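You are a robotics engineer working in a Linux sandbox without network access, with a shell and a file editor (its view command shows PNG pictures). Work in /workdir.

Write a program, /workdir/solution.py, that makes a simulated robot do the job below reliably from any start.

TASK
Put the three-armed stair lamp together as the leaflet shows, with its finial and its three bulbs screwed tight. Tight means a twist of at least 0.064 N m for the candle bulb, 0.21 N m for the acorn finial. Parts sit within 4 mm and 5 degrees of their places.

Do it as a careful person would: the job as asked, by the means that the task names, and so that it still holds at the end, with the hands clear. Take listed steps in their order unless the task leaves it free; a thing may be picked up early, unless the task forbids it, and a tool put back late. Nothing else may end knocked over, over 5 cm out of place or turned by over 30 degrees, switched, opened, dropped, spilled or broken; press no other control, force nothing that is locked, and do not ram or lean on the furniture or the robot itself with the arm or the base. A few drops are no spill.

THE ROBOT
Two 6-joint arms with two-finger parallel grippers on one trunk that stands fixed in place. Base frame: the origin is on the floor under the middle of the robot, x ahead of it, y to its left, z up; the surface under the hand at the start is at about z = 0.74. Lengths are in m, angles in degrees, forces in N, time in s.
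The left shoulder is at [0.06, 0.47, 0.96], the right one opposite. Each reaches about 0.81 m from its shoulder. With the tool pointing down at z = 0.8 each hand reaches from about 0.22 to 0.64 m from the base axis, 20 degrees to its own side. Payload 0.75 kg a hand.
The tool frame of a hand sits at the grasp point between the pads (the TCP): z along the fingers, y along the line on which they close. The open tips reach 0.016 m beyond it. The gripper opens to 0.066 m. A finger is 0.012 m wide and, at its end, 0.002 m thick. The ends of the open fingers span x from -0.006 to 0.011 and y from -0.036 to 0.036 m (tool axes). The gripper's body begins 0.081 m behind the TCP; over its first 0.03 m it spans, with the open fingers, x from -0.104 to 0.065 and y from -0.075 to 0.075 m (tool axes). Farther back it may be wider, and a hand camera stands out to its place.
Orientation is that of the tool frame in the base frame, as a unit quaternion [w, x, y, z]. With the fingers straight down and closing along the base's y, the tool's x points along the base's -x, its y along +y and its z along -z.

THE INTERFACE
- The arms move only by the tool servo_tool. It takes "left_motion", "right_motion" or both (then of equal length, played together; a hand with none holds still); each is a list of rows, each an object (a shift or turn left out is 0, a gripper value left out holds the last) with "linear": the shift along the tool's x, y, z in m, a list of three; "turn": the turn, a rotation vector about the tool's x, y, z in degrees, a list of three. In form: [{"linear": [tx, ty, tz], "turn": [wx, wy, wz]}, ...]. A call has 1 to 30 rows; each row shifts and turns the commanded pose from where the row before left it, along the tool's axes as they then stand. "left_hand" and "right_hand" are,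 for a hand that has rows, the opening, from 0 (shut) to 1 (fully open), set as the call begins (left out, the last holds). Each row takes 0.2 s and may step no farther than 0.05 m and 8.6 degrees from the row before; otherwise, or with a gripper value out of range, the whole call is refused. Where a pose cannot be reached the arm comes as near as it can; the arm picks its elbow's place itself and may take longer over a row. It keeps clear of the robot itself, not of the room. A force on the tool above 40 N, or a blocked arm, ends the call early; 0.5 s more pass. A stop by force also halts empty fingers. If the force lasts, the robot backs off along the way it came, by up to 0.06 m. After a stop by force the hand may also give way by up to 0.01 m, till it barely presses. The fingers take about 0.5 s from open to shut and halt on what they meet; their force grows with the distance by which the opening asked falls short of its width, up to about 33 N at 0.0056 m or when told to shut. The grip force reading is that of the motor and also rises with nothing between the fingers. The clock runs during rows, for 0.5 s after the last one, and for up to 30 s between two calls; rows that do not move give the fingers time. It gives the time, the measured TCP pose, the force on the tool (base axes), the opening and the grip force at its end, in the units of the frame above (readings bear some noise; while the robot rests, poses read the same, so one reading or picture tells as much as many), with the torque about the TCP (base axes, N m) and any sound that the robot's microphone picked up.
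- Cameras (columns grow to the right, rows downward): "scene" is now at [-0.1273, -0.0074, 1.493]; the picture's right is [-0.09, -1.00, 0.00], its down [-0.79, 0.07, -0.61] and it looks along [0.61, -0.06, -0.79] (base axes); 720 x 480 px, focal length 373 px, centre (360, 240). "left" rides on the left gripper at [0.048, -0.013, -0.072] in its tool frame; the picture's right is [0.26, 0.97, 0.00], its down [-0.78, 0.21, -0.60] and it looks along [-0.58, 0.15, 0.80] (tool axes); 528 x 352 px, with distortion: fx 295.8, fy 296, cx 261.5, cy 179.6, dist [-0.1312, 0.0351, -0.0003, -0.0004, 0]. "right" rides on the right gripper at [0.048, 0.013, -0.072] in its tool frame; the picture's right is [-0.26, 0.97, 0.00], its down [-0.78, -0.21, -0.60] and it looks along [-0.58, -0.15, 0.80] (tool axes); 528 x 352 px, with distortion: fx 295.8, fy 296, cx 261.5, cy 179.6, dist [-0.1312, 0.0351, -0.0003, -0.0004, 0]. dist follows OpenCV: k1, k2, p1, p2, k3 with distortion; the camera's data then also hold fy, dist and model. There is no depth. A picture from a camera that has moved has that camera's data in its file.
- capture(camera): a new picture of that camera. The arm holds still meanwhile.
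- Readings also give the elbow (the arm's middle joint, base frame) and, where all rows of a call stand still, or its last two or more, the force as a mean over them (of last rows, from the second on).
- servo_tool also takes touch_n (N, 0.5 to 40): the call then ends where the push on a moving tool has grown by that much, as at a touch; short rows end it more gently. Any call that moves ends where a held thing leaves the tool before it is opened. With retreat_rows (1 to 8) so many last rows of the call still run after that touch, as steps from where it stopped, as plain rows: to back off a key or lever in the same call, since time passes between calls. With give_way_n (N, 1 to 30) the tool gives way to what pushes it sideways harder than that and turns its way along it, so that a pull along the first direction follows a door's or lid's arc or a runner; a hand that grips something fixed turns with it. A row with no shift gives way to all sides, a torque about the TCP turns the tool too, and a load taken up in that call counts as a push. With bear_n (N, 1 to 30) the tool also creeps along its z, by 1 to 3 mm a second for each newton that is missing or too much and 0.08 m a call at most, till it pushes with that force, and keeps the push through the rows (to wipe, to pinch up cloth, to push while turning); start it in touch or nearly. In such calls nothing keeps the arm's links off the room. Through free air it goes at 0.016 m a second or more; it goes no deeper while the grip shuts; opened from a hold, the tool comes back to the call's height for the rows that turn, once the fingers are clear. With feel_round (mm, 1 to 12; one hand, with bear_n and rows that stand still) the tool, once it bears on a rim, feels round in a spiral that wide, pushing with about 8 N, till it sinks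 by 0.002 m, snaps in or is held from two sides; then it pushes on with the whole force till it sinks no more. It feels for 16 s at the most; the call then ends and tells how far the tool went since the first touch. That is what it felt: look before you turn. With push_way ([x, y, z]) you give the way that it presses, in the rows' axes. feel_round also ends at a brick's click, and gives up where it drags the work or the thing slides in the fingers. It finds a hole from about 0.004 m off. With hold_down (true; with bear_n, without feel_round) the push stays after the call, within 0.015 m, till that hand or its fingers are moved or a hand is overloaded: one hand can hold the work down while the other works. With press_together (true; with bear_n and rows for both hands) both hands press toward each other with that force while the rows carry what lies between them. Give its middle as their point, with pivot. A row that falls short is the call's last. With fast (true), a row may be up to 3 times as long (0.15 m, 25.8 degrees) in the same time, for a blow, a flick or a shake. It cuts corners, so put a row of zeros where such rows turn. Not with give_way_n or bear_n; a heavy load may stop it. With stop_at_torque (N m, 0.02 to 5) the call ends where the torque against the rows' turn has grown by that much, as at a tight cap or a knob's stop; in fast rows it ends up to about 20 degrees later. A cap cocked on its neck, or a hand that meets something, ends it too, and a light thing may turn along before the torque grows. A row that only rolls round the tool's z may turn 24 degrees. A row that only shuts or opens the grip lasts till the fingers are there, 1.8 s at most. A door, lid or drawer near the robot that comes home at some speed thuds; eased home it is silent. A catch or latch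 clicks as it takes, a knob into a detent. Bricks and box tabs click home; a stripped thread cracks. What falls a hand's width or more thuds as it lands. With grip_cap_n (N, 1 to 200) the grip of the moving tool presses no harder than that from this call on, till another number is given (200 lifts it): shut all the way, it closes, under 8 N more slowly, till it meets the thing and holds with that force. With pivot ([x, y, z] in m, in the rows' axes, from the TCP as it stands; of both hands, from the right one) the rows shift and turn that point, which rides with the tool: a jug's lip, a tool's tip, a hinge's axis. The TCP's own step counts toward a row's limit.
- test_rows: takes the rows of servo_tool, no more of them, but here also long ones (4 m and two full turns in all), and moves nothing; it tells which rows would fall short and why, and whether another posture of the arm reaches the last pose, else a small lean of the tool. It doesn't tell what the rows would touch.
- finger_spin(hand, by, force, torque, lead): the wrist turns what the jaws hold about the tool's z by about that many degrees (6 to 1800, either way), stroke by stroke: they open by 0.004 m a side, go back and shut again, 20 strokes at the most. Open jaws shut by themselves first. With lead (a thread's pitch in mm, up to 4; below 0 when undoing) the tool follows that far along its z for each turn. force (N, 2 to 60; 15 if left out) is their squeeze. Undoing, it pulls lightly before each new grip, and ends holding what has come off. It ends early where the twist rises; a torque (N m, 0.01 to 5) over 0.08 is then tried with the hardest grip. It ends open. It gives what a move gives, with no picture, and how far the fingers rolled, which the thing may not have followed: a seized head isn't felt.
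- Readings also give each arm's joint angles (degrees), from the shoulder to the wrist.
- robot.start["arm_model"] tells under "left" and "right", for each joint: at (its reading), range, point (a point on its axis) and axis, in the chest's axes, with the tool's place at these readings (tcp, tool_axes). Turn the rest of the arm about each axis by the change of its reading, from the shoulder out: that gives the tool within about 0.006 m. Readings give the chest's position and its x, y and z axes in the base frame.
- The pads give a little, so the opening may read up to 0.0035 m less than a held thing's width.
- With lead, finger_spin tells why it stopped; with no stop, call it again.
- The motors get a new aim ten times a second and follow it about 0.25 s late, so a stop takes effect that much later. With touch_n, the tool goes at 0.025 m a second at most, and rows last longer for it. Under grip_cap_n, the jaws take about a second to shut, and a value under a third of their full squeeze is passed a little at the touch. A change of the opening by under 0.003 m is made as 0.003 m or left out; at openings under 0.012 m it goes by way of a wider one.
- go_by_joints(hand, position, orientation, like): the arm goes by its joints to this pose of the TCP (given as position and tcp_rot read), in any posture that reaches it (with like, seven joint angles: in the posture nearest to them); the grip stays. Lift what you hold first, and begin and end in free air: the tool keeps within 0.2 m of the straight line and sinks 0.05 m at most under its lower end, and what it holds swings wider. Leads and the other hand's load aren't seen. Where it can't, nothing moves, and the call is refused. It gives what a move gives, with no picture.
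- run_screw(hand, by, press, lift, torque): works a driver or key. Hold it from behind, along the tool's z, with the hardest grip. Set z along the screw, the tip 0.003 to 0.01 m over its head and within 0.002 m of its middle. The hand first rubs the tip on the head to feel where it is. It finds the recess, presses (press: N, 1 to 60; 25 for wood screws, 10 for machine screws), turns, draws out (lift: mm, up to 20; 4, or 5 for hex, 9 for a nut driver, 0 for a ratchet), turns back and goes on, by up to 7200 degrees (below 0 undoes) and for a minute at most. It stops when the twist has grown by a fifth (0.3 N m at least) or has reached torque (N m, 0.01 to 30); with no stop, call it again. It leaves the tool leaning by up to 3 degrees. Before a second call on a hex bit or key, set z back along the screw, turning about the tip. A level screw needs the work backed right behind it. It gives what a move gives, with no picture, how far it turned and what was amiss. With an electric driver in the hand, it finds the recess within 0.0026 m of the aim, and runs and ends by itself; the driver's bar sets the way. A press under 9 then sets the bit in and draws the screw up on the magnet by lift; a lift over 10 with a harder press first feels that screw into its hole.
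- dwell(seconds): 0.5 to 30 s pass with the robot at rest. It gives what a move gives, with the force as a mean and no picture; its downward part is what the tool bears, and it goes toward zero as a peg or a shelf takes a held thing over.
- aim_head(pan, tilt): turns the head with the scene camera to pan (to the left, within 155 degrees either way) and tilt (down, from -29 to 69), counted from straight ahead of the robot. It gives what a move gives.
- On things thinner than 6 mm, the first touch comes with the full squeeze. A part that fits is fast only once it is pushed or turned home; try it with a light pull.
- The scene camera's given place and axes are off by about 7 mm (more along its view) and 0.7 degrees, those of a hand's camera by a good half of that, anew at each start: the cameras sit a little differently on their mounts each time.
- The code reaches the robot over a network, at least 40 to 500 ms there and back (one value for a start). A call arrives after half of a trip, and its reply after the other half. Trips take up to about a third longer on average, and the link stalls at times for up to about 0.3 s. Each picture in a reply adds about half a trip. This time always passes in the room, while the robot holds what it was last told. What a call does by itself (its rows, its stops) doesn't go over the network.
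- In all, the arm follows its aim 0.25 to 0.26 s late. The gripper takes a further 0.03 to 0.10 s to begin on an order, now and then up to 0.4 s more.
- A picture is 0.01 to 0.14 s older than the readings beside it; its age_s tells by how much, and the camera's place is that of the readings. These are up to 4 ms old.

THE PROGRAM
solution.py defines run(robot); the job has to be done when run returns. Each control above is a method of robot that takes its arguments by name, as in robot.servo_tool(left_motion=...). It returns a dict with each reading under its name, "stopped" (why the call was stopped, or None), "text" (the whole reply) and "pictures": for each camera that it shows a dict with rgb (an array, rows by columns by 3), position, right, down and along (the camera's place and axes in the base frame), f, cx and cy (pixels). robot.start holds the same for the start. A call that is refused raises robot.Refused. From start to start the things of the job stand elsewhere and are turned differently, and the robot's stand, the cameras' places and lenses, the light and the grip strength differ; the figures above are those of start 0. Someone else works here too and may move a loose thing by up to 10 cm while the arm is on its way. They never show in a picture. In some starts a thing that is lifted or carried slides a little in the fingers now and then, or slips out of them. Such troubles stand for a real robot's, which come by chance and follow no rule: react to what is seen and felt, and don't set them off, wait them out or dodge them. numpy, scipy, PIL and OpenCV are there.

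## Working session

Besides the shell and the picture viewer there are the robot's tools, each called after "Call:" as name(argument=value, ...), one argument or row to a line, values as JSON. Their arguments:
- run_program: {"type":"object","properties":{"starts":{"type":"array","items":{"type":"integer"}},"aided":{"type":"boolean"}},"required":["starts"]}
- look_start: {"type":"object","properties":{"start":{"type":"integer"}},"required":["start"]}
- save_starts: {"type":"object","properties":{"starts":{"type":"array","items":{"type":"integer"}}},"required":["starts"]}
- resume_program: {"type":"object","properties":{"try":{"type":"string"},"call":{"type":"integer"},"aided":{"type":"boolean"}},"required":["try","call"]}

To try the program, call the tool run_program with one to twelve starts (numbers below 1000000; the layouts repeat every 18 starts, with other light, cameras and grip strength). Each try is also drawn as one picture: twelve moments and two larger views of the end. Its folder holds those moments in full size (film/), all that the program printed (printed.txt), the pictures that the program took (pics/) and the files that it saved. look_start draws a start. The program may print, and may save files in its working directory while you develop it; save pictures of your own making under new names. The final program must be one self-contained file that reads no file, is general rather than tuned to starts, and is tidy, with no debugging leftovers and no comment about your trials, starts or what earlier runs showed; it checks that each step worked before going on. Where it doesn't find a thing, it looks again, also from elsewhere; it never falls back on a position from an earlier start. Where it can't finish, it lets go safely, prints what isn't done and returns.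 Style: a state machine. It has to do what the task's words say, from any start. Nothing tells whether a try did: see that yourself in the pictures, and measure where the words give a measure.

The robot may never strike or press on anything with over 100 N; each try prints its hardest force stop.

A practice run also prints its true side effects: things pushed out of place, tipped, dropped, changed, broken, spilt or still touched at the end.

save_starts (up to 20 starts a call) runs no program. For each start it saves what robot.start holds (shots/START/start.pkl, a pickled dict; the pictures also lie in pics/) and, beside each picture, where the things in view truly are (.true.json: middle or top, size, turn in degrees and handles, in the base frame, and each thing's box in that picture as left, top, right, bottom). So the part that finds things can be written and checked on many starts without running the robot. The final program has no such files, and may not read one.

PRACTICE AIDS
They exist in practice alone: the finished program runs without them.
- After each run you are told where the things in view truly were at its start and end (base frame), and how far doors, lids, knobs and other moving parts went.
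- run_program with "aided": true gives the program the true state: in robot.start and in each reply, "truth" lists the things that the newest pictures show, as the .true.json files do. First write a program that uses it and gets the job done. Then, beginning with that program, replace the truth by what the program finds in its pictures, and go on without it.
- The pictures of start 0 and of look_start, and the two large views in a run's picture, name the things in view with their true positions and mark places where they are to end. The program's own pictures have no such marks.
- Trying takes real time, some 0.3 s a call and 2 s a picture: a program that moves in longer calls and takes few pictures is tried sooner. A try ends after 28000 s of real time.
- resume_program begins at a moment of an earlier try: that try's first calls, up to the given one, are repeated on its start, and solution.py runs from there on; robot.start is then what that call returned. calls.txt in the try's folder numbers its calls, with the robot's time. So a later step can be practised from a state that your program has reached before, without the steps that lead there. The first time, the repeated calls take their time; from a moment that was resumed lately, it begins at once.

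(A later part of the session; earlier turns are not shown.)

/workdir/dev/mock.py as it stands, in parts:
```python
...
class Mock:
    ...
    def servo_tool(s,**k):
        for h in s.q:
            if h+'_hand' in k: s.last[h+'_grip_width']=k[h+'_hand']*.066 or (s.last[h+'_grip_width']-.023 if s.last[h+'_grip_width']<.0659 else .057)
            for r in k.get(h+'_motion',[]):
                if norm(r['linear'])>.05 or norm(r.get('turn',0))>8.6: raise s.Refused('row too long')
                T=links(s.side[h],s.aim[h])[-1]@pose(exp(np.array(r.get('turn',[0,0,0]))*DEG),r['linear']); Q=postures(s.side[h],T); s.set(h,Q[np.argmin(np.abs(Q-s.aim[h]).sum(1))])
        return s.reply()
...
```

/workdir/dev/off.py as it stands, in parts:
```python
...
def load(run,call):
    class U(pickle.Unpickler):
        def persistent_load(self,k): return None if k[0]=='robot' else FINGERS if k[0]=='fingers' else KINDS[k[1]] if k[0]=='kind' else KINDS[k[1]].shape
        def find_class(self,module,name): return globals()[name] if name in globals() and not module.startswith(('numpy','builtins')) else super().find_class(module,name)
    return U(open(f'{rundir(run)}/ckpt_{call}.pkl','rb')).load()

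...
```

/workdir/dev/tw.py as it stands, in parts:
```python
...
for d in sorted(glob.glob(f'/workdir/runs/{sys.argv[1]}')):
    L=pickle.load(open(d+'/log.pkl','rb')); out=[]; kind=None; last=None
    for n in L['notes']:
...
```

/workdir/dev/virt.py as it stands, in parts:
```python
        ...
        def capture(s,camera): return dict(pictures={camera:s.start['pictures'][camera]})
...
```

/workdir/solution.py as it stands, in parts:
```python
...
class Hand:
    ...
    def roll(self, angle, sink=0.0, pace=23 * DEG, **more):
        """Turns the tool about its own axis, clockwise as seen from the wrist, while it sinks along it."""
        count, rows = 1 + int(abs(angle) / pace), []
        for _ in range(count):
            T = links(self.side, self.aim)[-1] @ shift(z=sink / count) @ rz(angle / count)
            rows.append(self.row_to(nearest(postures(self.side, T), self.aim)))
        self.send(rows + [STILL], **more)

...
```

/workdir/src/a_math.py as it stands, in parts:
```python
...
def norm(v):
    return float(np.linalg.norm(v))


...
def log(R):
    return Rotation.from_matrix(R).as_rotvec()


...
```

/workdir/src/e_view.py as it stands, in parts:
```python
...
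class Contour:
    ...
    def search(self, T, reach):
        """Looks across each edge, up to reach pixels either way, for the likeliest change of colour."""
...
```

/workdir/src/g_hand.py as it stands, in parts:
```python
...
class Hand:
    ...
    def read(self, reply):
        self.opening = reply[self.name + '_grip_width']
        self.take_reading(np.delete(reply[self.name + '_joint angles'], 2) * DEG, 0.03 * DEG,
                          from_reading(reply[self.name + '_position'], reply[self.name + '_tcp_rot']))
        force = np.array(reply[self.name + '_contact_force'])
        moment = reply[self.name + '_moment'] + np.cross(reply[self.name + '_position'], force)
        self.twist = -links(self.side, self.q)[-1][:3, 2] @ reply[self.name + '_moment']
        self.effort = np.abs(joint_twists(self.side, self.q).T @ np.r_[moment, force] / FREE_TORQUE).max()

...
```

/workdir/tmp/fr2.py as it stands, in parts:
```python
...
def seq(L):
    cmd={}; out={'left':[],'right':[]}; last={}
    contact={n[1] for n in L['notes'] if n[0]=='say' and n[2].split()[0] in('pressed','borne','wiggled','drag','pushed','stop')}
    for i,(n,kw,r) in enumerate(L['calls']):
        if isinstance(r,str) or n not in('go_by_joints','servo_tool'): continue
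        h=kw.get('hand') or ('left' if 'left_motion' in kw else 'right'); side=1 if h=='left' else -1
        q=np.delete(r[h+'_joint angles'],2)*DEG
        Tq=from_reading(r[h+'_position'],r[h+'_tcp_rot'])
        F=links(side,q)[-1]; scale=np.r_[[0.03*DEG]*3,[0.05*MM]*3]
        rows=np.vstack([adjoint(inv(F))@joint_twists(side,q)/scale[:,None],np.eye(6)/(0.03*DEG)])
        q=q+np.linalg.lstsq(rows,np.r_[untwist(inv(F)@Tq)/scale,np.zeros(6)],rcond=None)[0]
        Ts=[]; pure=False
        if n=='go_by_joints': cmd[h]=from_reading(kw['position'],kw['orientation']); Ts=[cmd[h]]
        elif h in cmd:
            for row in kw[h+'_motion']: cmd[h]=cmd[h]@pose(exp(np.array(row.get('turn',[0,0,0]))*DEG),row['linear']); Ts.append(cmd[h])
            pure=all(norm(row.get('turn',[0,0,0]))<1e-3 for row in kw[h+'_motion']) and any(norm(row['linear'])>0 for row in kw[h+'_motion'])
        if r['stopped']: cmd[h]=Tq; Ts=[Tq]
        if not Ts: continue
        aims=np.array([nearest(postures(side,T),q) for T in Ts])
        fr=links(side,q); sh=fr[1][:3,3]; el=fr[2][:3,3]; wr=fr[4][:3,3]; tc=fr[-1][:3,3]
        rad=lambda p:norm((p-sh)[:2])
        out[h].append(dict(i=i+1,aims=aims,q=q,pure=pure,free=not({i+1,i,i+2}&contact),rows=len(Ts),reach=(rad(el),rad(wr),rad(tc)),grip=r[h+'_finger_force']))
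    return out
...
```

```bash
cd /workdir && python3 dev/lg.py 027_start90 473 578 -c | cut -c1-230 | tail -62
```

```text
537 > servo_tool left rows30 {'stop_at_torque': 0.1} t878 p[342.   77.5 940.2] F[ 1.5 -4.1 -0.8] M[-0.07  0.04  0.07] w28.3 g22 
538 > servo_tool left rows6 {'stop_at_torque': 0.1} t880 p[341.9  77.2 940.2] F[ 2.  -3.5  0. ] M[-0.11  0.07  0.07] w28.3 g22 
538 stroke 5.56 False False 0.07 [ 2.  -3.5  0. ] [([0.339, 0.079, 0.937], -84.0, 0, [0.918, 0.956])]
539 > servo_tool left rows3 {'left_hand': 0.7666666666666666, 'grip_cap_n': 200} t881 p[341.8  78.7 940.2] F[ 0.2 -1.5  0.2] M[-0.01  0.    0.01] w50.4 g0 
540 > servo_tool left rows14 {} t884 p[342.   78.7 940.6] F[ 1.6 -3.9  0. ] M[ 0.03  0.02 -0.03] w50.4 g0 
541 > capture left
542 > servo_tool left rows3 {} t886 p[342.1  78.8 940.7] F[ 1.  -2.4 -0.5] M[ 0.02  0.01 -0.1 ] w50.4 g0 
543 > servo_tool left rows3 {} t887 p[343.2  76.8 940.6] F[-2.2  4.3 -0.1] M[ 0.02  0.04 -0.03] w50.4 g0 
544 > servo_tool left rows3 {} t888 p[342.2  76.6 939.8] F[ 2.1 -2.8  1.2] M[ 0.01 -0.01 -0.05] w50.4 g0 
544 start [ 0.29 -0.2  -0.38] [-0.1  -0.11  1.68] [ 55.89  26.82  75.05  -3.84  77.63 143.7 ]
545 > servo_tool left rows7 {'left_hand': 0.0, 'grip_cap_n': 200} t890 p[341.7  76.6 939.7] F[ 2.2 -2.9  0.1] M[-0.05  0.15 -0.07] w28.3 g22 
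545 grip 28.3 28.6
546 > servo_tool left rows30 {'stop_at_torque': 0.1} t900 p[342.3  78.3 939.2] F[0.1 1.4 2.6] M[ 0.05  0.07 -0.04] w28.1 g22 stopped in row 27 (left hand): the torque grew by the amount asked; the commanded pose is now the measure
546 stop the left hand was stopped: stopped in row 27 (left hand): the torque grew by the amount asked; the commanded pose is now the measured one 212.5 -0.05
547 > servo_tool left rows3 {} t901 p[342.4  78.3 939.1] F[0.1 2.9 5.8] M[0.26 0.18 0.04] w28.1 g22 
548 > servo_tool left rows11 {'stop_at_torque': 0.24149999999999996} t906 p[348.7  80.7 939. ] F[1.4 1.1 0.7] M[0.04 0.   0.  ] w26.2 g22 
548 stroke 6.23 True False -0.0 [1.4 1.1 0.7] [([0.339, 0.079, 0.936], -10.0, 0, [0.917, 0.955])]
549 > servo_tool left rows3 {'left_hand': 0.7666666666666666, 'grip_cap_n': 200} t907 p[344.   77.  939.1] F[-1.   0.9 -0.5] M[ 0.04 -0.01  0.  ] w51.1 g0 
550 > servo_tool left rows12 {} t910 p[344.4  76.6 939. ] F[1.2 0.6 0.5] M[-0.06 -0.02 -0.02] w51.1 g0 
551 > capture left
552 > servo_tool left rows2 {} t912 p[342.6  74.9 936.7] F[-2.7  4.2 -1.4] M[ 0.   -0.05 -0.02] w51.1 g0 
553 > servo_tool left rows3 {} t913 p[341.1  77.1 937.8] F[-2.2  1.1 -0.8] M[-0.04 -0.04  0.  ] w51.1 g0 
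554 > servo_tool left rows3 {} t914 p[341.8  76.5 939.8] F[-1.6  2.6 -1.6] M[-0.03 -0.02  0.  ] w51.1 g0 
554 start [ 0.41  0.09 -0.8 ] [-0.14 -0.2   0.72] [ 55.82  26.97  74.8   -3.54  77.96 143.21]
555 > servo_tool left rows7 {'left_hand': 0.0, 'grip_cap_n': 200} t916 p[341.7  76.4 940. ] F[-2.7  4.  -0.3] M[-0.08 -0.11  0.02] w28.1 g21 
555 grip 28.1 28.6
556 > servo_tool left rows30 {'stop_at_torque': 0.1} t918 p[341.6  75.  939.8] F[ 0.7 -1.9  0. ] M[-0.02  0.   -0.11] w28.1 g22 stopped in row 2 (left hand): the torque grew by the amount asked; the commanded pose is now the measu
556 stop the left hand was stopped: stopped in row 2 (left hand): the torque grew by the amount asked; the commanded pose is now the measured one 1.05 -0.11
557 > servo_tool left rows3 {} t919 p[341.5  74.9 939.8] F[-0.7  0.7  0.6] M[-0.06 -0.13  0.05] w27.8 g22 
558 > servo_tool left rows11 {'stop_at_torque': 0.24149999999999996} t924 p[336.1  70.9 939.9] F[-3.  -2.1 -0.8] M[-0.13 -0.03  0.21] w25.9 g22 
558 stroke 6.32 True False 0.22 [-3.  -2.1 -0.8] [([0.339, 0.079, 0.935], 132.0, 0, [0.916, 0.954])]
559 > servo_tool left rows3 {'left_hand': 0.7666666666666666, 'grip_cap_n': 200} t925 p[340.4  74.7 940.1] F[ 0.1 -0.2 -0.8] M[-0.02 -0.01  0.05] w50.9 g0 
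560 > servo_tool left rows3 {} t926 p[341.9  75.1 940.2] F[ 0.8 -0.9  0.3] M[ 0.02  0.   -0.02] w50.9 g0 
561 > capture left
562 > servo_tool left rows3 {} t928 p[341.9  78.1 939.4] F[ 2.5 -5.   0.5] M[0.06 0.01 0.03] w50.9 g0 
562 start [-0.79 -0.14 -0.44] [-0.14  0.02  0.62] [ 55.61  26.81  75.11  -3.3   77.91 143.07]
563 > servo_tool left rows7 {'left_hand': 0.0, 'grip_cap_n': 200} t930 p[341.3  78.4 939.4] F[ 2.1 -4.9  0.8] M[0.06 0.1  0.03] w28.1 g22 
563 grip 28.1 28.6
564 > servo_tool left rows30 {'stop_at_torque': 0.1} t931 p[341.4  78.8 939.5] F[-0.3 -0.9  0.5] M[ 0.07  0.08 -0.07] w28.3 g23 stopped in row 2 (left hand): the torque grew by the amount asked; the commanded pose is now the measu
564 stop the left hand was stopped: stopped in row 2 (left hand): the torque grew by the amount asked; the commanded pose is now the measured one 0.85 -0.08
565 > servo_tool left rows3 {} t932 p[341.4  78.8 939.5] F[ 0.   1.4 -0.6] M[0.04 0.03 0.03] w28.1 g22 
566 > servo_tool left rows11 {'stop_at_torque': 0.24149999999999996} t936 p[341.6  78.4 939.9] F[-1.8  2.3  0.5] M[-0.01 -0.01  0.21] w27.6 g22 
566 stroke 6.41 True False 0.21 [-1.8  2.3  0.5] [([0.338, 0.08, 0.935], 130.0, 0, [0.916, 0.954])]
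567 > servo_tool left rows3 {'left_hand': 0.7666666666666666, 'grip_cap_n': 200} t937 p[341.9  78.  940.2] F[-2.4  2.  -0.5] M[-0.08  0.02  0.03] w50.6 g0 
568 > servo_tool left rows3 {} t938 p[341.8  78.1 940.7] F[-0.7  0.5 -1.3] M[-0.01  0.04 -0.06] w50.6 g0 
569 > capture left
570 > servo_tool left rows3 {} t940 p[343.3  76.2 938.9] F[-2.4  4.5 -0.4] M[ 0.02  0.06 -0.04] w50.6 g0 
571 > servo_tool left rows3 {} t942 p[341.9  77.1 940. ] F[ 2.6 -3.9  0.1] M[-0.03  0.03 -0.01] w50.6 g0 
571 start [ 0.35 -0.09 -1.2 ] [-0.12  0.05  0.51] [ 55.66  27.11  74.51  -3.26  78.43 143.58]
572 > servo_tool left rows7 {'left_hand': 0.0, 'grip_cap_n': 200} t944 p[341.3  77.1 940. ] F[ 4.1 -5.  -0.1] M[0.06 0.09 0.02] w27.8 g23 
572 grip 27.8 28.6
573 > servo_tool left rows30 {'stop_at_torque': 0.1} t945 p[341.2  76.1 940.1] F[-0.2  0.  -1.1] M[-0.12 -0.04 -0.09] w28.1 g22 stopped in row 2 (left hand): the torque grew by the amount asked; the commanded pose is now the measu
573 stop the left hand was stopped: stopped in row 2 (left hand): the torque grew by the amount asked; the commanded pose is now the measured one 1.48 -0.08
574 > servo_tool left rows3 {} t946 p[341.2  76.1 940.1] F[ 0.8 -0.1 -0.8] M[-0.05 -0.2   0.06] w27.8 g22 
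575 > servo_tool left rows11 {'stop_at_torque': 0.24149999999999996} t950 p[336.3  71.1 940.2] F[-0.1 -5.1 -0.6] M[-0.04 -0.03  0.11] w25.9 g18 
575 stroke 6.49 True False 0.11 [-0.1 -5.1 -0.6] [([0.338, 0.08, 0.935], 130.0, 0, [0.916, 0.954])]
576 > servo_tool left rows3 {'left_hand': 0.7666666666666666, 'grip_cap_n': 200} t952 p[339.5  74.4 940.1] F[ 0.9 -1.   0.6] M[-0.06  0.01  0.04] w50.9 g0 
577 > servo_tool left rows3 {'left_hand': 0.7666666666666666, 'grip_cap_n': 200} t953 p[339.5  74.6 940.1] F[ 1.5 -0.9  1. ] M[-0.06  0.01  0.05] w50.9 g0 
578 > servo_tool left rows7 {} t955 p[338.5  76.2 989.2] F[-0.5  0.3 -1.9] M[-0.02  0.01  0.  ] w50.9 g0 
578 STATE choose_job
578 STATE take
578 take bulb 11 right pitch -52.5 yaw 180.0 cost 2.84 [ 56.39  28.55 126.43 -54.2   43.65 137.6 ]
```

```bash
cd /workdir && cat > dev/tw2.py <<'EOF'
# tw2.py 'RUN*' : the finial's tightening calls
import sys,pickle,glob,re,numpy as np
for pat in sys.argv[1:]:
  for d in sorted(glob.glob(f'/workdir/runs/{pat}')):
    L=pickle.load(open(d+'/log.pkl','rb')); out=[]; yaws=[]
    C=L['calls']
    for i,c in enumerate(C):
        if c[0]=='servo_tool' and c[1].get('stop_at_torque',0)>0.2 and isinstance(c[2],dict):
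            h='left' if 'left_motion' in c[1] else 'right'; r=c[2]; b=C[i-1][2]
            g=b[h+'_finger_force']
            dq=r[h+'_joint angles'][6]-b[h+'_joint angles'][6]
            row=re.search(r'row (\d+)',r['stopped'] or '')
            out.append(f"g{g:.0f} w{b[h+'_grip_width']*1000:.1f}>{r[h+'_grip_width']*1000:.1f} {'row'+row[1] if row else 'SLIP'} dq{abs(dq):.0f} d{np.linalg.norm(np.subtract(r[h+'_position'],b[h+'_position']))*1000:.1f} Mz{r[h+'_moment'][2]:.2f}")
    print(d[-11:],' | '.join(out))
EOF
python3 dev/tw2.py '024*' '026*' '027*'
```

```text
024_start72 g28 w28.3>27.7 row11 dq25 d2.1 Mz-0.31
024_start73 g26 w28.5>27.5 row8 dq21 d1.3 Mz-0.16
024_start74 
024_start75 g33 w28.2>28.5 row3 dq3 d0.6 Mz-0.24
024_start76 g20 w27.7>27.8 row3 dq5 d0.3 Mz-0.14
024_start77 g28 w27.8>27.6 row3 dq1 d0.3 Mz-0.12
024_start78 g24 w27.7>27.7 row3 dq5 d0.2 Mz-0.08
024_start79 
024_start80 g33 w27.6>27.6 row3 dq3 d0.2 Mz-0.30
026_start77 g28 w28.4>27.6 row8 dq21 d3.6 Mz-0.22
026_start81 g28 w28.1>28.1 row3 dq7 d0.1 Mz-0.11
026_start82 g33 w27.5>27.5 row3 dq4 d0.4 Mz-0.35
026_start83 g23 w28.3>27.5 row8 dq21 d1.0 Mz-0.10
026_start84 
026_start85 g26 w28.3>27.9 row9 dq21 d5.0 Mz-0.24
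026_start86 g30 w28.3>27.5 row9 dq20 d2.9 Mz-0.31
026_start87 g33 w28.2>28.2 row4 dq8 d0.4 Mz-0.16
026_start88 g24 w28.5>27.9 row7 dq18 d2.4 Mz-0.17
026_start89 g32 w28.1>27.7 row7 dq14 d0.5 Mz-0.26
27_start100 g26 w27.7>27.8 row3 dq4 d0.2 Mz-0.10
27_start101 g33 w27.9>27.9 row3 dq2 d0.5 Mz-0.21
27_start102 g33 w28.5>27.7 row9 dq24 d3.6 Mz-0.22
027_start90 g22 w28.1>26.2 SLIP dq30 d6.7 Mz0.00 | g22 w27.8>25.9 SLIP dq29 d6.7 Mz0.21 | g22 w28.1>27.6 SLIP dq29 d0.6 Mz0.21 | g22 w27.8>25.9 SLIP dq29 d7.0 Mz0.11
027_start91 g32 w28.0>27.6 row11 dq29 d0.8 Mz-0.01
027_start92 
027_start93 g33 w28.2>28.3 row3 dq2 d0.5 Mz-0.22
027_start94 g21 w28.1>28.1 row4 dq9 d0.5 Mz-0.06
027_start95 g32 w28.1>28.1 row3 dq5 d0.1 Mz-0.16
027_start96 g32 w27.5>27.5 row3 dq5 d0.2 Mz-0.18
027_start97 g27 w28.5>27.7 row9 dq21 d2.5 Mz-0.36
027_start98 g22 w27.8>26.9 SLIP dq30 d6.1 Mz0.07 | g23 w27.6>26.0 SLIP dq30 d7.2 Mz0.13 | g21 w27.6>27.6 row4 dq8 d0.4 Mz-0.22
```

```bash
cd /workdir && ls runs | tr '\n' ' ' | cut -c1-1500; cat > tmp/fs.py <<'EOF'
import sys,pickle,glob,re
for d in sorted(glob.glob('/workdir/runs/0[12]*')):
    try: L=pickle.load(open(d+'/log.pkl','rb'))
    except Exception as e: continue
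    for i,c in enumerate(L['calls'] if isinstance(L,dict) else []):
        if c[0]=='finger_spin' and isinstance(c[2],dict):
            t=c[2]['text']; t=re.sub(r'(left|right)_[a-z_ ]+: [^\n]*\n?|chest[^\n]*\n?|head[^\n]*\n?','',t)
            print(d[-11:],i+1,c[1],t.replace('\n',' ')[:260])
EOF
python3 tmp/fs.py | grep -v "0.07" | cut -c1-420 | head -30
```

```text
002_start6 003_start0 004_start0 005_start0 005_start18 006_start0 006_start5 007_start0 008_start0 009_start1 010_start1 011_start1 011_start19 012_start18 012_start20 012_start21 012_start24 012_start25 012_start26 012_start28 012_start29 012_start32 012_start33 013_start26 013_start29 013_start30 014_start19 014_start26 014_start30 014_start33 015_start22 015_start31 015_start34 015_start36 016_start36 016_start38 016_start39 016_start41 017_start36 017_start38 017_start39 017_start41 018_start42 018_start43 018_start45 018_start46 018_start47 018_start54 019_start54 020_start54 021_start39 021_start42 021_start45 021_start47 022_start59 022_start60 022_start62 022_start65 022_start68 022_start69 023_start68 024_start72 024_start73 024_start74 024_start75 024_start76 024_start77 024_start78 024_start79 024_start80 025_start76 025_start77 025_start78 026_start77 026_start81 026_start82 026_start83 026_start84 026_start85 026_start86 026_start87 026_start88 026_start89 027_start100 027_start101 027_start102 027_start90 027_start91 027_start92 027_start93 027_start94 027_start95 027_start96 027_start97 027_start98 
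016_start41 581 {'hand': 'left', 'by': 720, 'force': 30, 'torque': 0.27, 'lead': 1.25} time: 990.6 fingers rolled: 320.0 strokes: 3 stopped: the grip shut on nothing
016_start41 583 {'hand': 'left', 'by': 720, 'force': 30, 'torque': 0.27, 'lead': 1.25} time: 993.5 fingers rolled: 0.0 strokes: 0 stopped: the jaws are shut, and hold nothing
016_start41 585 {'hand': 'left', 'by': 720, 'force': 30, 'torque': 0.27, 'lead': 1.25} time: 996.3 fingers rolled: 0.0 strokes: 0 stopped: the jaws are shut, and hold nothing
016_start41 587 {'hand': 'left', 'by': 720, 'force': 30, 'torque': 0.27, 'lead': 1.25} time: 999.2 fingers rolled: 0.0 strokes: 0 stopped: the jaws are shut, and hold nothing
016_start41 589 {'hand': 'left', 'by': 720, 'force': 30, 'torque': 0.27, 'lead': 1.25} time: 1002.2 fingers rolled: 0.0 strokes: 0 stopped: the jaws are shut, and hold nothing
016_start41 591 {'hand': 'left', 'by': 720, 'force': 30, 'torque': 0.27, 'lead': 1.25} time: 1005.1 fingers rolled: 0.0 strokes: 0 stopped: the jaws are shut, and hold nothing
016_start41 618 {'hand': 'left', 'by': 720, 'force': 30, 'torque': 0.27, 'lead': 1.25} time: 1099.1 fingers rolled: 720.0 strokes: 6
016_start41 620 {'hand': 'left', 'by': 720, 'force': 30, 'torque': 0.27, 'lead': 1.25} time: 1149.4 fingers rolled: 720.0 strokes: 6
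016_start41 622 {'hand': 'left', 'by': 720, 'force': 30, 'torque': 0.27, 'lead': 1.25} time: 1208.5 fingers rolled: 468.0 strokes: 5 stopped: the twist at the wrist rose to the torque asked for
016_start41 743 {'hand': 'left', 'by': 720, 'force': 15, 'torque': 0.085, 'lead': 2.8} time: 1413.1 fingers rolled: 357.0 strokes: 5 stopped: the twist at the wrist rose to the torque asked for
018_start47 533 {'hand': 'left', 'by': 360, 'force': 30, 'torque': 0.27, 'lead': 1.25} time: 770.7 fingers rolled: 360.0 strokes: 4
018_start47 538 {'hand': 'left', 'by': 360, 'force': 30, 'torque': 0.27, 'lead': 1.25} time: 808.1 fingers rolled: 360.0 strokes: 4
018_start47 541 {'hand': 'left', 'by': 360, 'force': 30, 'torque': 0.27, 'lead': 1.25} time: 837.4 fingers rolled: 360.0 strokes: 4
018_start47 547 {'hand': 'left', 'by': 360, 'force': 30, 'torque': 0.27, 'lead': 1.25} time: 870.2 fingers rolled: 360.0 strokes: 4
018_start47 553 {'hand': 'left', 'by': 360, 'force': 30, 'torque': 0.27, 'lead': 1.25} time: 908.6 fingers rolled: 360.0 strokes: 4
018_start47 559 {'hand': 'left', 'by': 360, 'force': 30, 'torque': 0.27, 'lead': 1.25} time: 941.4 fingers rolled: 360.0 strokes: 4
018_start47 565 {'hand': 'left', 'by': 360, 'force': 30, 'torque': 0.27, 'lead': 1.25} time: 972.7 fingers rolled: 125.0 strokes: 3 stopped: the twist at the wrist rose to the torque asked for
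018_start47 610 {'hand': 'left', 'by': 360, 'force': 16, 'torque': 0.085, 'lead': 2.8} time: 1064.7 fingers rolled: 359.0 strokes: 4
018_start47 613 {'hand': 'left', 'by': 360, 'force': 16, 'torque': 0.085, 'lead': 2.8} time: 1088.7 fingers rolled: 360.0 strokes: 3
018_start47 618 {'hand': 'left', 'by': 360, 'force': 16, 'torque': 0.085, 'lead': 2.8} time: 1133.5 fingers rolled: 85.0 strokes: 3 stopped: the twist at the wrist rose to the torque asked for
018_start47 694 {'hand': 'left', 'by': 360, 'force': 16, 'torque': 0.085, 'lead': 2.8} time: 1261.9 fingers rolled: 360.0 strokes: 4
018_start47 700 {'hand': 'left', 'by': 360, 'force': 16, 'torque': 0.085, 'lead': 2.8} time: 1288.3 fingers rolled: 360.0 strokes: 3
018_start47 706 {'hand': 'left', 'by': 360, 'force': 16, 'torque': 0.085, 'lead': 2.8} time: 1343.7 fingers rolled: 352.0 strokes: 4 stopped: the twist at the wrist rose to the torque asked for
018_start54 543 {'hand': 'left', 'by': 360, 'force': 30, 'torque': 0.27, 'lead': 1.25} time: 1018.7 fingers rolled: 360.0 strokes: 4
018_start54 548 {'hand': 'left', 'by': 360, 'force': 30, 'torque': 0.27, 'lead': 1.25} time: 1073.1 fingers rolled: 360.0 strokes: 6
018_start54 554 {'hand': 'left', 'by': 360, 'force': 30, 'torque': 0.27, 'lead': 1.25} time: 1146.0 fingers rolled: 360.0 strokes: 6
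018_start54 559 {'hand': 'left', 'by': 360, 'force': 30, 'torque': 0.27, 'lead': 1.25} time: 1219.3 fingers rolled: 222.0 strokes: 4
018_start54 565 {'hand': 'left', 'by': 360, 'force': 30, 'torque': 0.27, 'lead': 1.25} time: 1296.7 fingers rolled: 360.0 strokes: 4
018_start54 571 {'hand': 'left', 'by': 360, 'force': 30, 'torque': 0.27, 'lead': 1.25} time: 1372.4 fingers rolled: 327.0 strokes: 4
018_start54 577 {'hand': 'left', 'by': 360, 'force': 30, 'torque': 0.27, 'lead': 1.25} time: 1443.3 fingers rolled: 360.0 strokes: 4
```

```bash
cd /workdir && cat > exp/x10.py <<'EOF'
import numpy as np
from scipy.spatial.transform import Rotation
S={'linear':[0,0,0]}
def run(robot):
    h='left'
    def go(rows,**k): return robot.servo_tool(**{h+'_motion':rows},**k)
    def tw(r):
        z=Rotation.from_quat(np.roll(r[h+'_tcp_rot'],-1)).as_matrix()[:,2]
        return -z@r[h+'_moment']
    def yaw():
        t=[x for x in robot.capture(camera=h).get('truth',[]) if 'finial' in x['name']]
        return t[0]['yaw'] if t else None
    def turn(a,pace=8,**k):
        n=int(np.ceil(abs(a)/pace)); return go([{'turn':[0,0,a/n]}]*n+[S],**k)
    def trace(n,step,every=4):
        out=[]
        for k in range(n):
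            r=go([{'turn':[0,0,step]},S,S])
            out.append(f"{r[h+'_joint angles'][6]:.1f}:{tw(r):.2f}/{r[h+'_grip_width']*1000:.1f}"+(f" Y{yaw()}" if k%every==every-1 else ''))
        print(' '.join(out)); print('   pos',r[h+'_position'],'g',r[h+'_finger_force'])
    def opn(): go([S]*3,**{h+'_hand':0.76},grip_cap_n=200)
    def shut(): return go([S]*7,**{h+'_hand':0.0},grip_cap_n=200)
    turn(150); print('free running'); trace(8,1.5,8)
    turn(30); print('seat'); trace(36,1.5,3)
    opn(); print('open, forward'); trace(6,1.5,99); print('open, back'); trace(6,-1.5,99)
    turn(-200,23)
    for k in range(3):
        r=shut(); print('regrip',r[h+'_grip_width']); trace(22,1.5,11); opn(); turn(7)
    for level in (0.21,0.21,0.21,0.225,0.225,0.225,0.24,0.24,0.24):
        b=shut(); r=turn(24,3,stop_at_torque=level)
        print(level,b[h+'_grip_width'],(r['stopped'] or 'no stop')[:20],round(b[h+'_joint angles'][6]-r[h+'_joint angles'][6],1),r[h+'_grip_width'],yaw())
        opn(); turn(-11)
    r=shut(); print('loosen',r[h+'_grip_width']); trace(24,-1.5,3); opn()
EOF
cp exp/x10.py solution.py
```

```text
(no output)
```

Call:
resume_program(
  try="027_start90",
  call=545,
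  aided=true,
)

```text
start 90: the program ran to its end; ended at 1173 s after 233 calls; force stops 0; side effects: none; picture: runs/028_start90/film.png
truly, at the start (base frame, m): lamp foot middle [0.487, 0.046, 0.834], turned 165.0 degrees; lamp arm middle [0.449, 0.46, 0.771], turned -177.0 degrees; fluted shade middle [0.613, -0.27, 0.78], turned 29.0 degrees; lamp arm middle [0.494, 0.286, 0.785], turned 1.0 degrees; fluted shade middle [0.708, -0.379, 0.78], turned -138.0 degrees; lamp arm middle [0.606, 0.316, 0.771], turned 85.0 degrees; fluted shade middle [0.451, -0.441, 0.78], turned 42.0 degrees; hub cover middle [0.334, 0.236, 0.754], turned -26.0 degrees; turned column middle [0.288, 0.383, 0.77], turned -8.0 degrees; candle bulb middle [0.349, 0.032, 0.753], turned -142.0 degrees; candle bulb middle [0.326, -0.117, 0.753], turned -102.0 degrees; candle bulb middle [0.331, -0.273, 0.753], turned -106.0 degrees; acorn finial middle [0.316, -0.209, 0.754], turned -31.0 degrees; bulb holder middle [0.44, -0.25, 0.75], turned -90.0 degrees; arm holder middle [0.489, 0.286, 0.757], turned -89.0 degrees; leaflet middle [0.704, 0.03, 0.873], turned -90.0 degrees
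truly, at the end (base frame, m): lamp foot middle [0.345, 0.061, 0.834], turned 151.0 degrees; lamp arm middle [0.308, -0.003, 0.825], turned -120.0 degrees; fluted shade middle [0.613, -0.27, 0.78], turned 29.0 degrees; lamp arm middle [0.419, 0.062, 0.825], turned 1.0 degrees; fluted shade middle [0.708, -0.379, 0.78], turned -138.0 degrees; lamp arm middle [0.307, 0.125, 0.825], turned 121.0 degrees; fluted shade middle [0.451, -0.441, 0.78], turned 42.0 degrees; hub cover middle [0.345, 0.061, 0.842], turned 68.0 degrees; turned column middle [0.345, 0.062, 0.886], turned -40.0 degrees; candle bulb middle [0.542, -0.129, 0.753], turned 158.0 degrees; candle bulb middle [0.331, -0.119, 0.753], turned -22.0 degrees; candle bulb middle [0.331, -0.273, 0.753], turned -106.0 degrees; acorn finial middle [0.345, 0.061, 0.935], turned 116.0 degrees; arm holder middle [0.489, 0.286, 0.757], turned -89.0 degrees; leaflet middle [0.704, 0.03, 0.873], turned -90.0 degrees; bulb holder middle [0.44, -0.25, 0.75], turned -90.0 degrees
93.7:0.26/26.9 -95.1:0.09/26.6 -96.9:0.18/26.6 Y131.0 -97.8:0.20/26.6 -99.7:0.07/26.2 -100.8:0.20/25.9 Y130.0
   pos [0.3465, 0.0795, 0.9399] g 21.7
open, forward
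-102.9:0.05/49.9 -104.4:0.05/49.9 -105.7:0.04/49.9 -107.5:0.01/49.9 -109.0:0.05/49.9 -110.4:0.04/49.9
   pos [0.3407, 0.0763, 0.9399] g 0.1
open, back
-109.7:-0.05/49.9 -108.3:-0.02/49.9 -106.7:-0.04/49.9 -105.1:-0.04/49.9 -103.7:-0.03/49.9 -102.3:-0.05/49.9
   pos [0.34, 0.0764, 0.94] g 0.1
regrip 0.0286
97.2:0.18/28.6 96.0:0.18/28.6 94.5:0.18/28.6 92.7:0.10/28.6 91.4:0.16/28.6 89.9:0.12/28.3 88.5:0.04/28.3 86.5:0.05/28.3 85.1:0.04/28.1 83.8:0.04/27.8 82.2:0.13/27.8 Y130.0 81.1:0.17/27.6 79.2:0.29/27.6 78.4:0.31/27.6 76.7:0.30/27.6 75.4:0.35/27.6 74.1:0.40/27.6 71.7:0.32/27.8 70.7:0.29/28.1 69.1:0.27/28.1 67.3:0.26/28.3 66.1:0.26/28.3 Y126.0
   pos [0.3381, 0.076, 0.9403] g 22.3
regrip 0.0286
57.2:0.17/28.6 55.8:0.18/28.6 54.4:0.15/28.6 52.9:0.16/28.3 51.1:0.15/28.3 49.5:0.10/28.3 47.9:0.10/28.1 47.0:0.12/28.1 45.2:0.13/27.8 44.1:0.23/27.8 42.5:0.22/27.8 Y126.0 40.9:0.27/27.8 39.7:0.33/27.8 38.0:0.35/27.8 36.4:0.24/28.1 35.2:0.29/28.1 33.4:0.23/28.3 31.6:0.20/28.3 30.1:0.18/28.3 28.8:0.24/28.3 27.4:0.23/28.3 25.9:0.25/28.3 Y125.0
   pos [0.338, 0.0768, 0.9405] g 21.8
regrip 0.0286
17.5:0.18/28.6 15.9:0.13/28.3 14.3:0.08/28.3 12.9:0.17/28.3 11.4:0.18/28.3 10.1:0.12/28.3 8.2:0.19/28.1 7.0:0.21/28.1 5.8:0.22/28.1 4.2:0.31/28.1 2.7:0.27/28.3 Y124.0 1.0:0.23/28.3 -0.3:0.28/28.3 -2.3:0.24/28.1 -3.7:0.22/28.1 -5.3:0.15/28.3 -6.6:0.20/28.3 -8.1:0.21/28.3 -9.7:0.23/28.3 -11.2:0.27/28.3 -12.4:0.25/28.3 -13.9:0.28/28.3 Y124.0
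   pos [0.338, 0.0778, 0.9407] g 22.5
0.21 0.0286 stopped in row 9 (le 22.8 0.0281 124.0
0.21 0.0281 stopped in row 9 (le 21.2 0.0269 123.0
0.21 0.0278 no stop 23.4 0.025 123.0
0.225 0.0269 stopped in row 8 (le 21.6 0.0 123.0
0.225 0.0 no stop 23.5 0.0 123.0
0.225 0.0 no stop 23.5 0.0 123.0
0.24 0.0 no stop 23.3 0.0 123.0
0.24 0.0 no stop 23.7 0.0 120.0
0.24 0.0 no stop 23.4 0.0 117.0
loosen 0.0
-131.1:-0.04/0.0 -129.6:-0.06/0.0 -127.9:-0.07/0.0 Y116.0 -126.7:-0.07/0.0 -125.2:-0.07/0.0 -123.8:-0.04/0.0 Y116.0 -121.7:-0.06/0.0 -120.3:-0.08/0.0 -119.1:-0.05/0.0 Y116.0 -117.8:-0.06/0.0 -116.1:-0.05/0.0 -114.9:-0.05/0.0 Y116.0 -113.1:-0.06/0.0 -111.4:-0.04/0.0 -110.1:-0.04/0.0 Y116.0 -108.4:-0.05/0.0 -107.1:-0.03/0.0 -105.9:-0.06/0.0 Y116.0 -103.9:-0.06/0.0 -102.5:-0.06/0.0 -101.1:-0.06/0.0 Y116.0 -99.5:-0.04/0.0 -98.1:-0.08/0.0 -96.5:-0.06/0.0 Y116.0
   pos [0.3538, 0.091, 0.943] g 17.0
```

```bash
cd /workdir && head -c 1800 runs/028_start90/printed.txt; git status 2>/dev/null | head -3; grep -n "reluctance" src/l_job.py | head
```

```text
free running
-6.9:0.10/28.3 -8.2:0.06/28.3 -9.8:0.04/28.3 -11.2:0.09/28.3 -12.8:0.13/28.3 -14.3:0.08/28.3 -15.6:0.08/28.3 -17.3:0.05/28.3 Y-172.0
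   pos [0.3413, 0.078, 0.9393] g 22.2
seat
-49.2:0.08/28.3 -50.4:0.07/28.3 -52.1:0.14/28.3 Y153.0 -53.2:0.14/28.3 -55.0:0.12/28.3 -56.3:0.09/28.3 Y149.0 -57.8:0.08/28.3 -59.5:0.12/28.3 -60.7:0.09/28.3 Y144.0 -62.7:0.09/28.3 -64.0:0.09/28.3 -65.0:0.13/28.3 Y139.0 -66.8:0.13/28.3 -68.3:0.23/28.3 -69.8:0.24/28.3 Y135.0 -70.9:0.26/28.3 -72.4:0.22/28.3 -74.0:0.25/28.3 Y133.0 -75.5:0.21/28.3 -77.0:0.20/28.3 -78.6:0.17/28.3 Y132.0 -80.5:0.04/28.3 -82.2:0.06/28.1 -83.4:0.13/27.8 Y132.0 -84.9:0.09/27.4 -86.3:0.11/27.1 -87.7:0.15/26.9 Y132.0 -89.1:0.15/26.9 -90.6:0.18/26.9 -92.2:0.17/26.9 Y132.0 -93.7:0.26/26.9 -95.1:0.09/26.6 -96.9:0.18/26.6 Y131.0 -97.8:0.20/26.6 -99.7:0.07/26.2 -100.8:0.20/25.9 Y130.0
   pos [0.3465, 0.0795, 0.9399] g 21.7
open, forward
-102.9:0.05/49.9 -104.4:0.05/49.9 -105.7:0.04/49.9 -107.5:0.01/49.9 -109.0:0.05/49.9 -110.4:0.04/49.9
   pos [0.3407, 0.0763, 0.9399] g 0.1
open, back
-109.7:-0.05/49.9 -108.3:-0.02/49.9 -106.7:-0.04/49.9 -105.1:-0.04/49.9 -103.7:-0.03/49.9 -102.3:-0.05/49.9
   pos [0.34, 0.0764, 0.94] g 0.1
regrip 0.0286
97.2:0.18/28.6 96.0:0.18/28.6 94.5:0.18/28.6 92.7:0.10/28.6 91.4:0.16/28.6 89.9:0.12/28.3 88.5:0.04/28.3 86.5:0.05/28.3 85.1:0.04/28.1 83.8:0.04/27.8 82.2:0.13/27.8 Y130.0 81.1:0.17/27.6 79.2:0.29/27.6 78.4:0.31/27.6 76.7:0.30/27.6 75.4:0.35/27.6 74.1:0.40/27.6 71.7:0.32/27.8 70.7:0.29/28.1 69.1:0.27/28.1 67.3:0.26/28.3 66.1:0.26/28.3 Y126.0
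   pos [0.3381, 0.076, 0.9403] g 22.3
regrip 0.0286
57.2:0.17/28.6 55.8:0.18/28.6 54.4:0.15/28.6 52.9:0.16/28.3 51.1:0.15/28.3 49.5:0.10/28.3 47.9:0.10/28.1 47.0:0.12/28.1 45.2:0.13/27.8 44.1:0.23/27.8 42.5:0.22/27.8 Y126.0 40.9:0.27/27.8 39.7:0.17:        self.site, self.reluctance, self.sweep_points = None, 4.0, []
157:            site = self.site = Site(world, self.reluctance, self.site)
220:        self.reluctance *= 1.1
222:        self.reluctance *= 1.8
```

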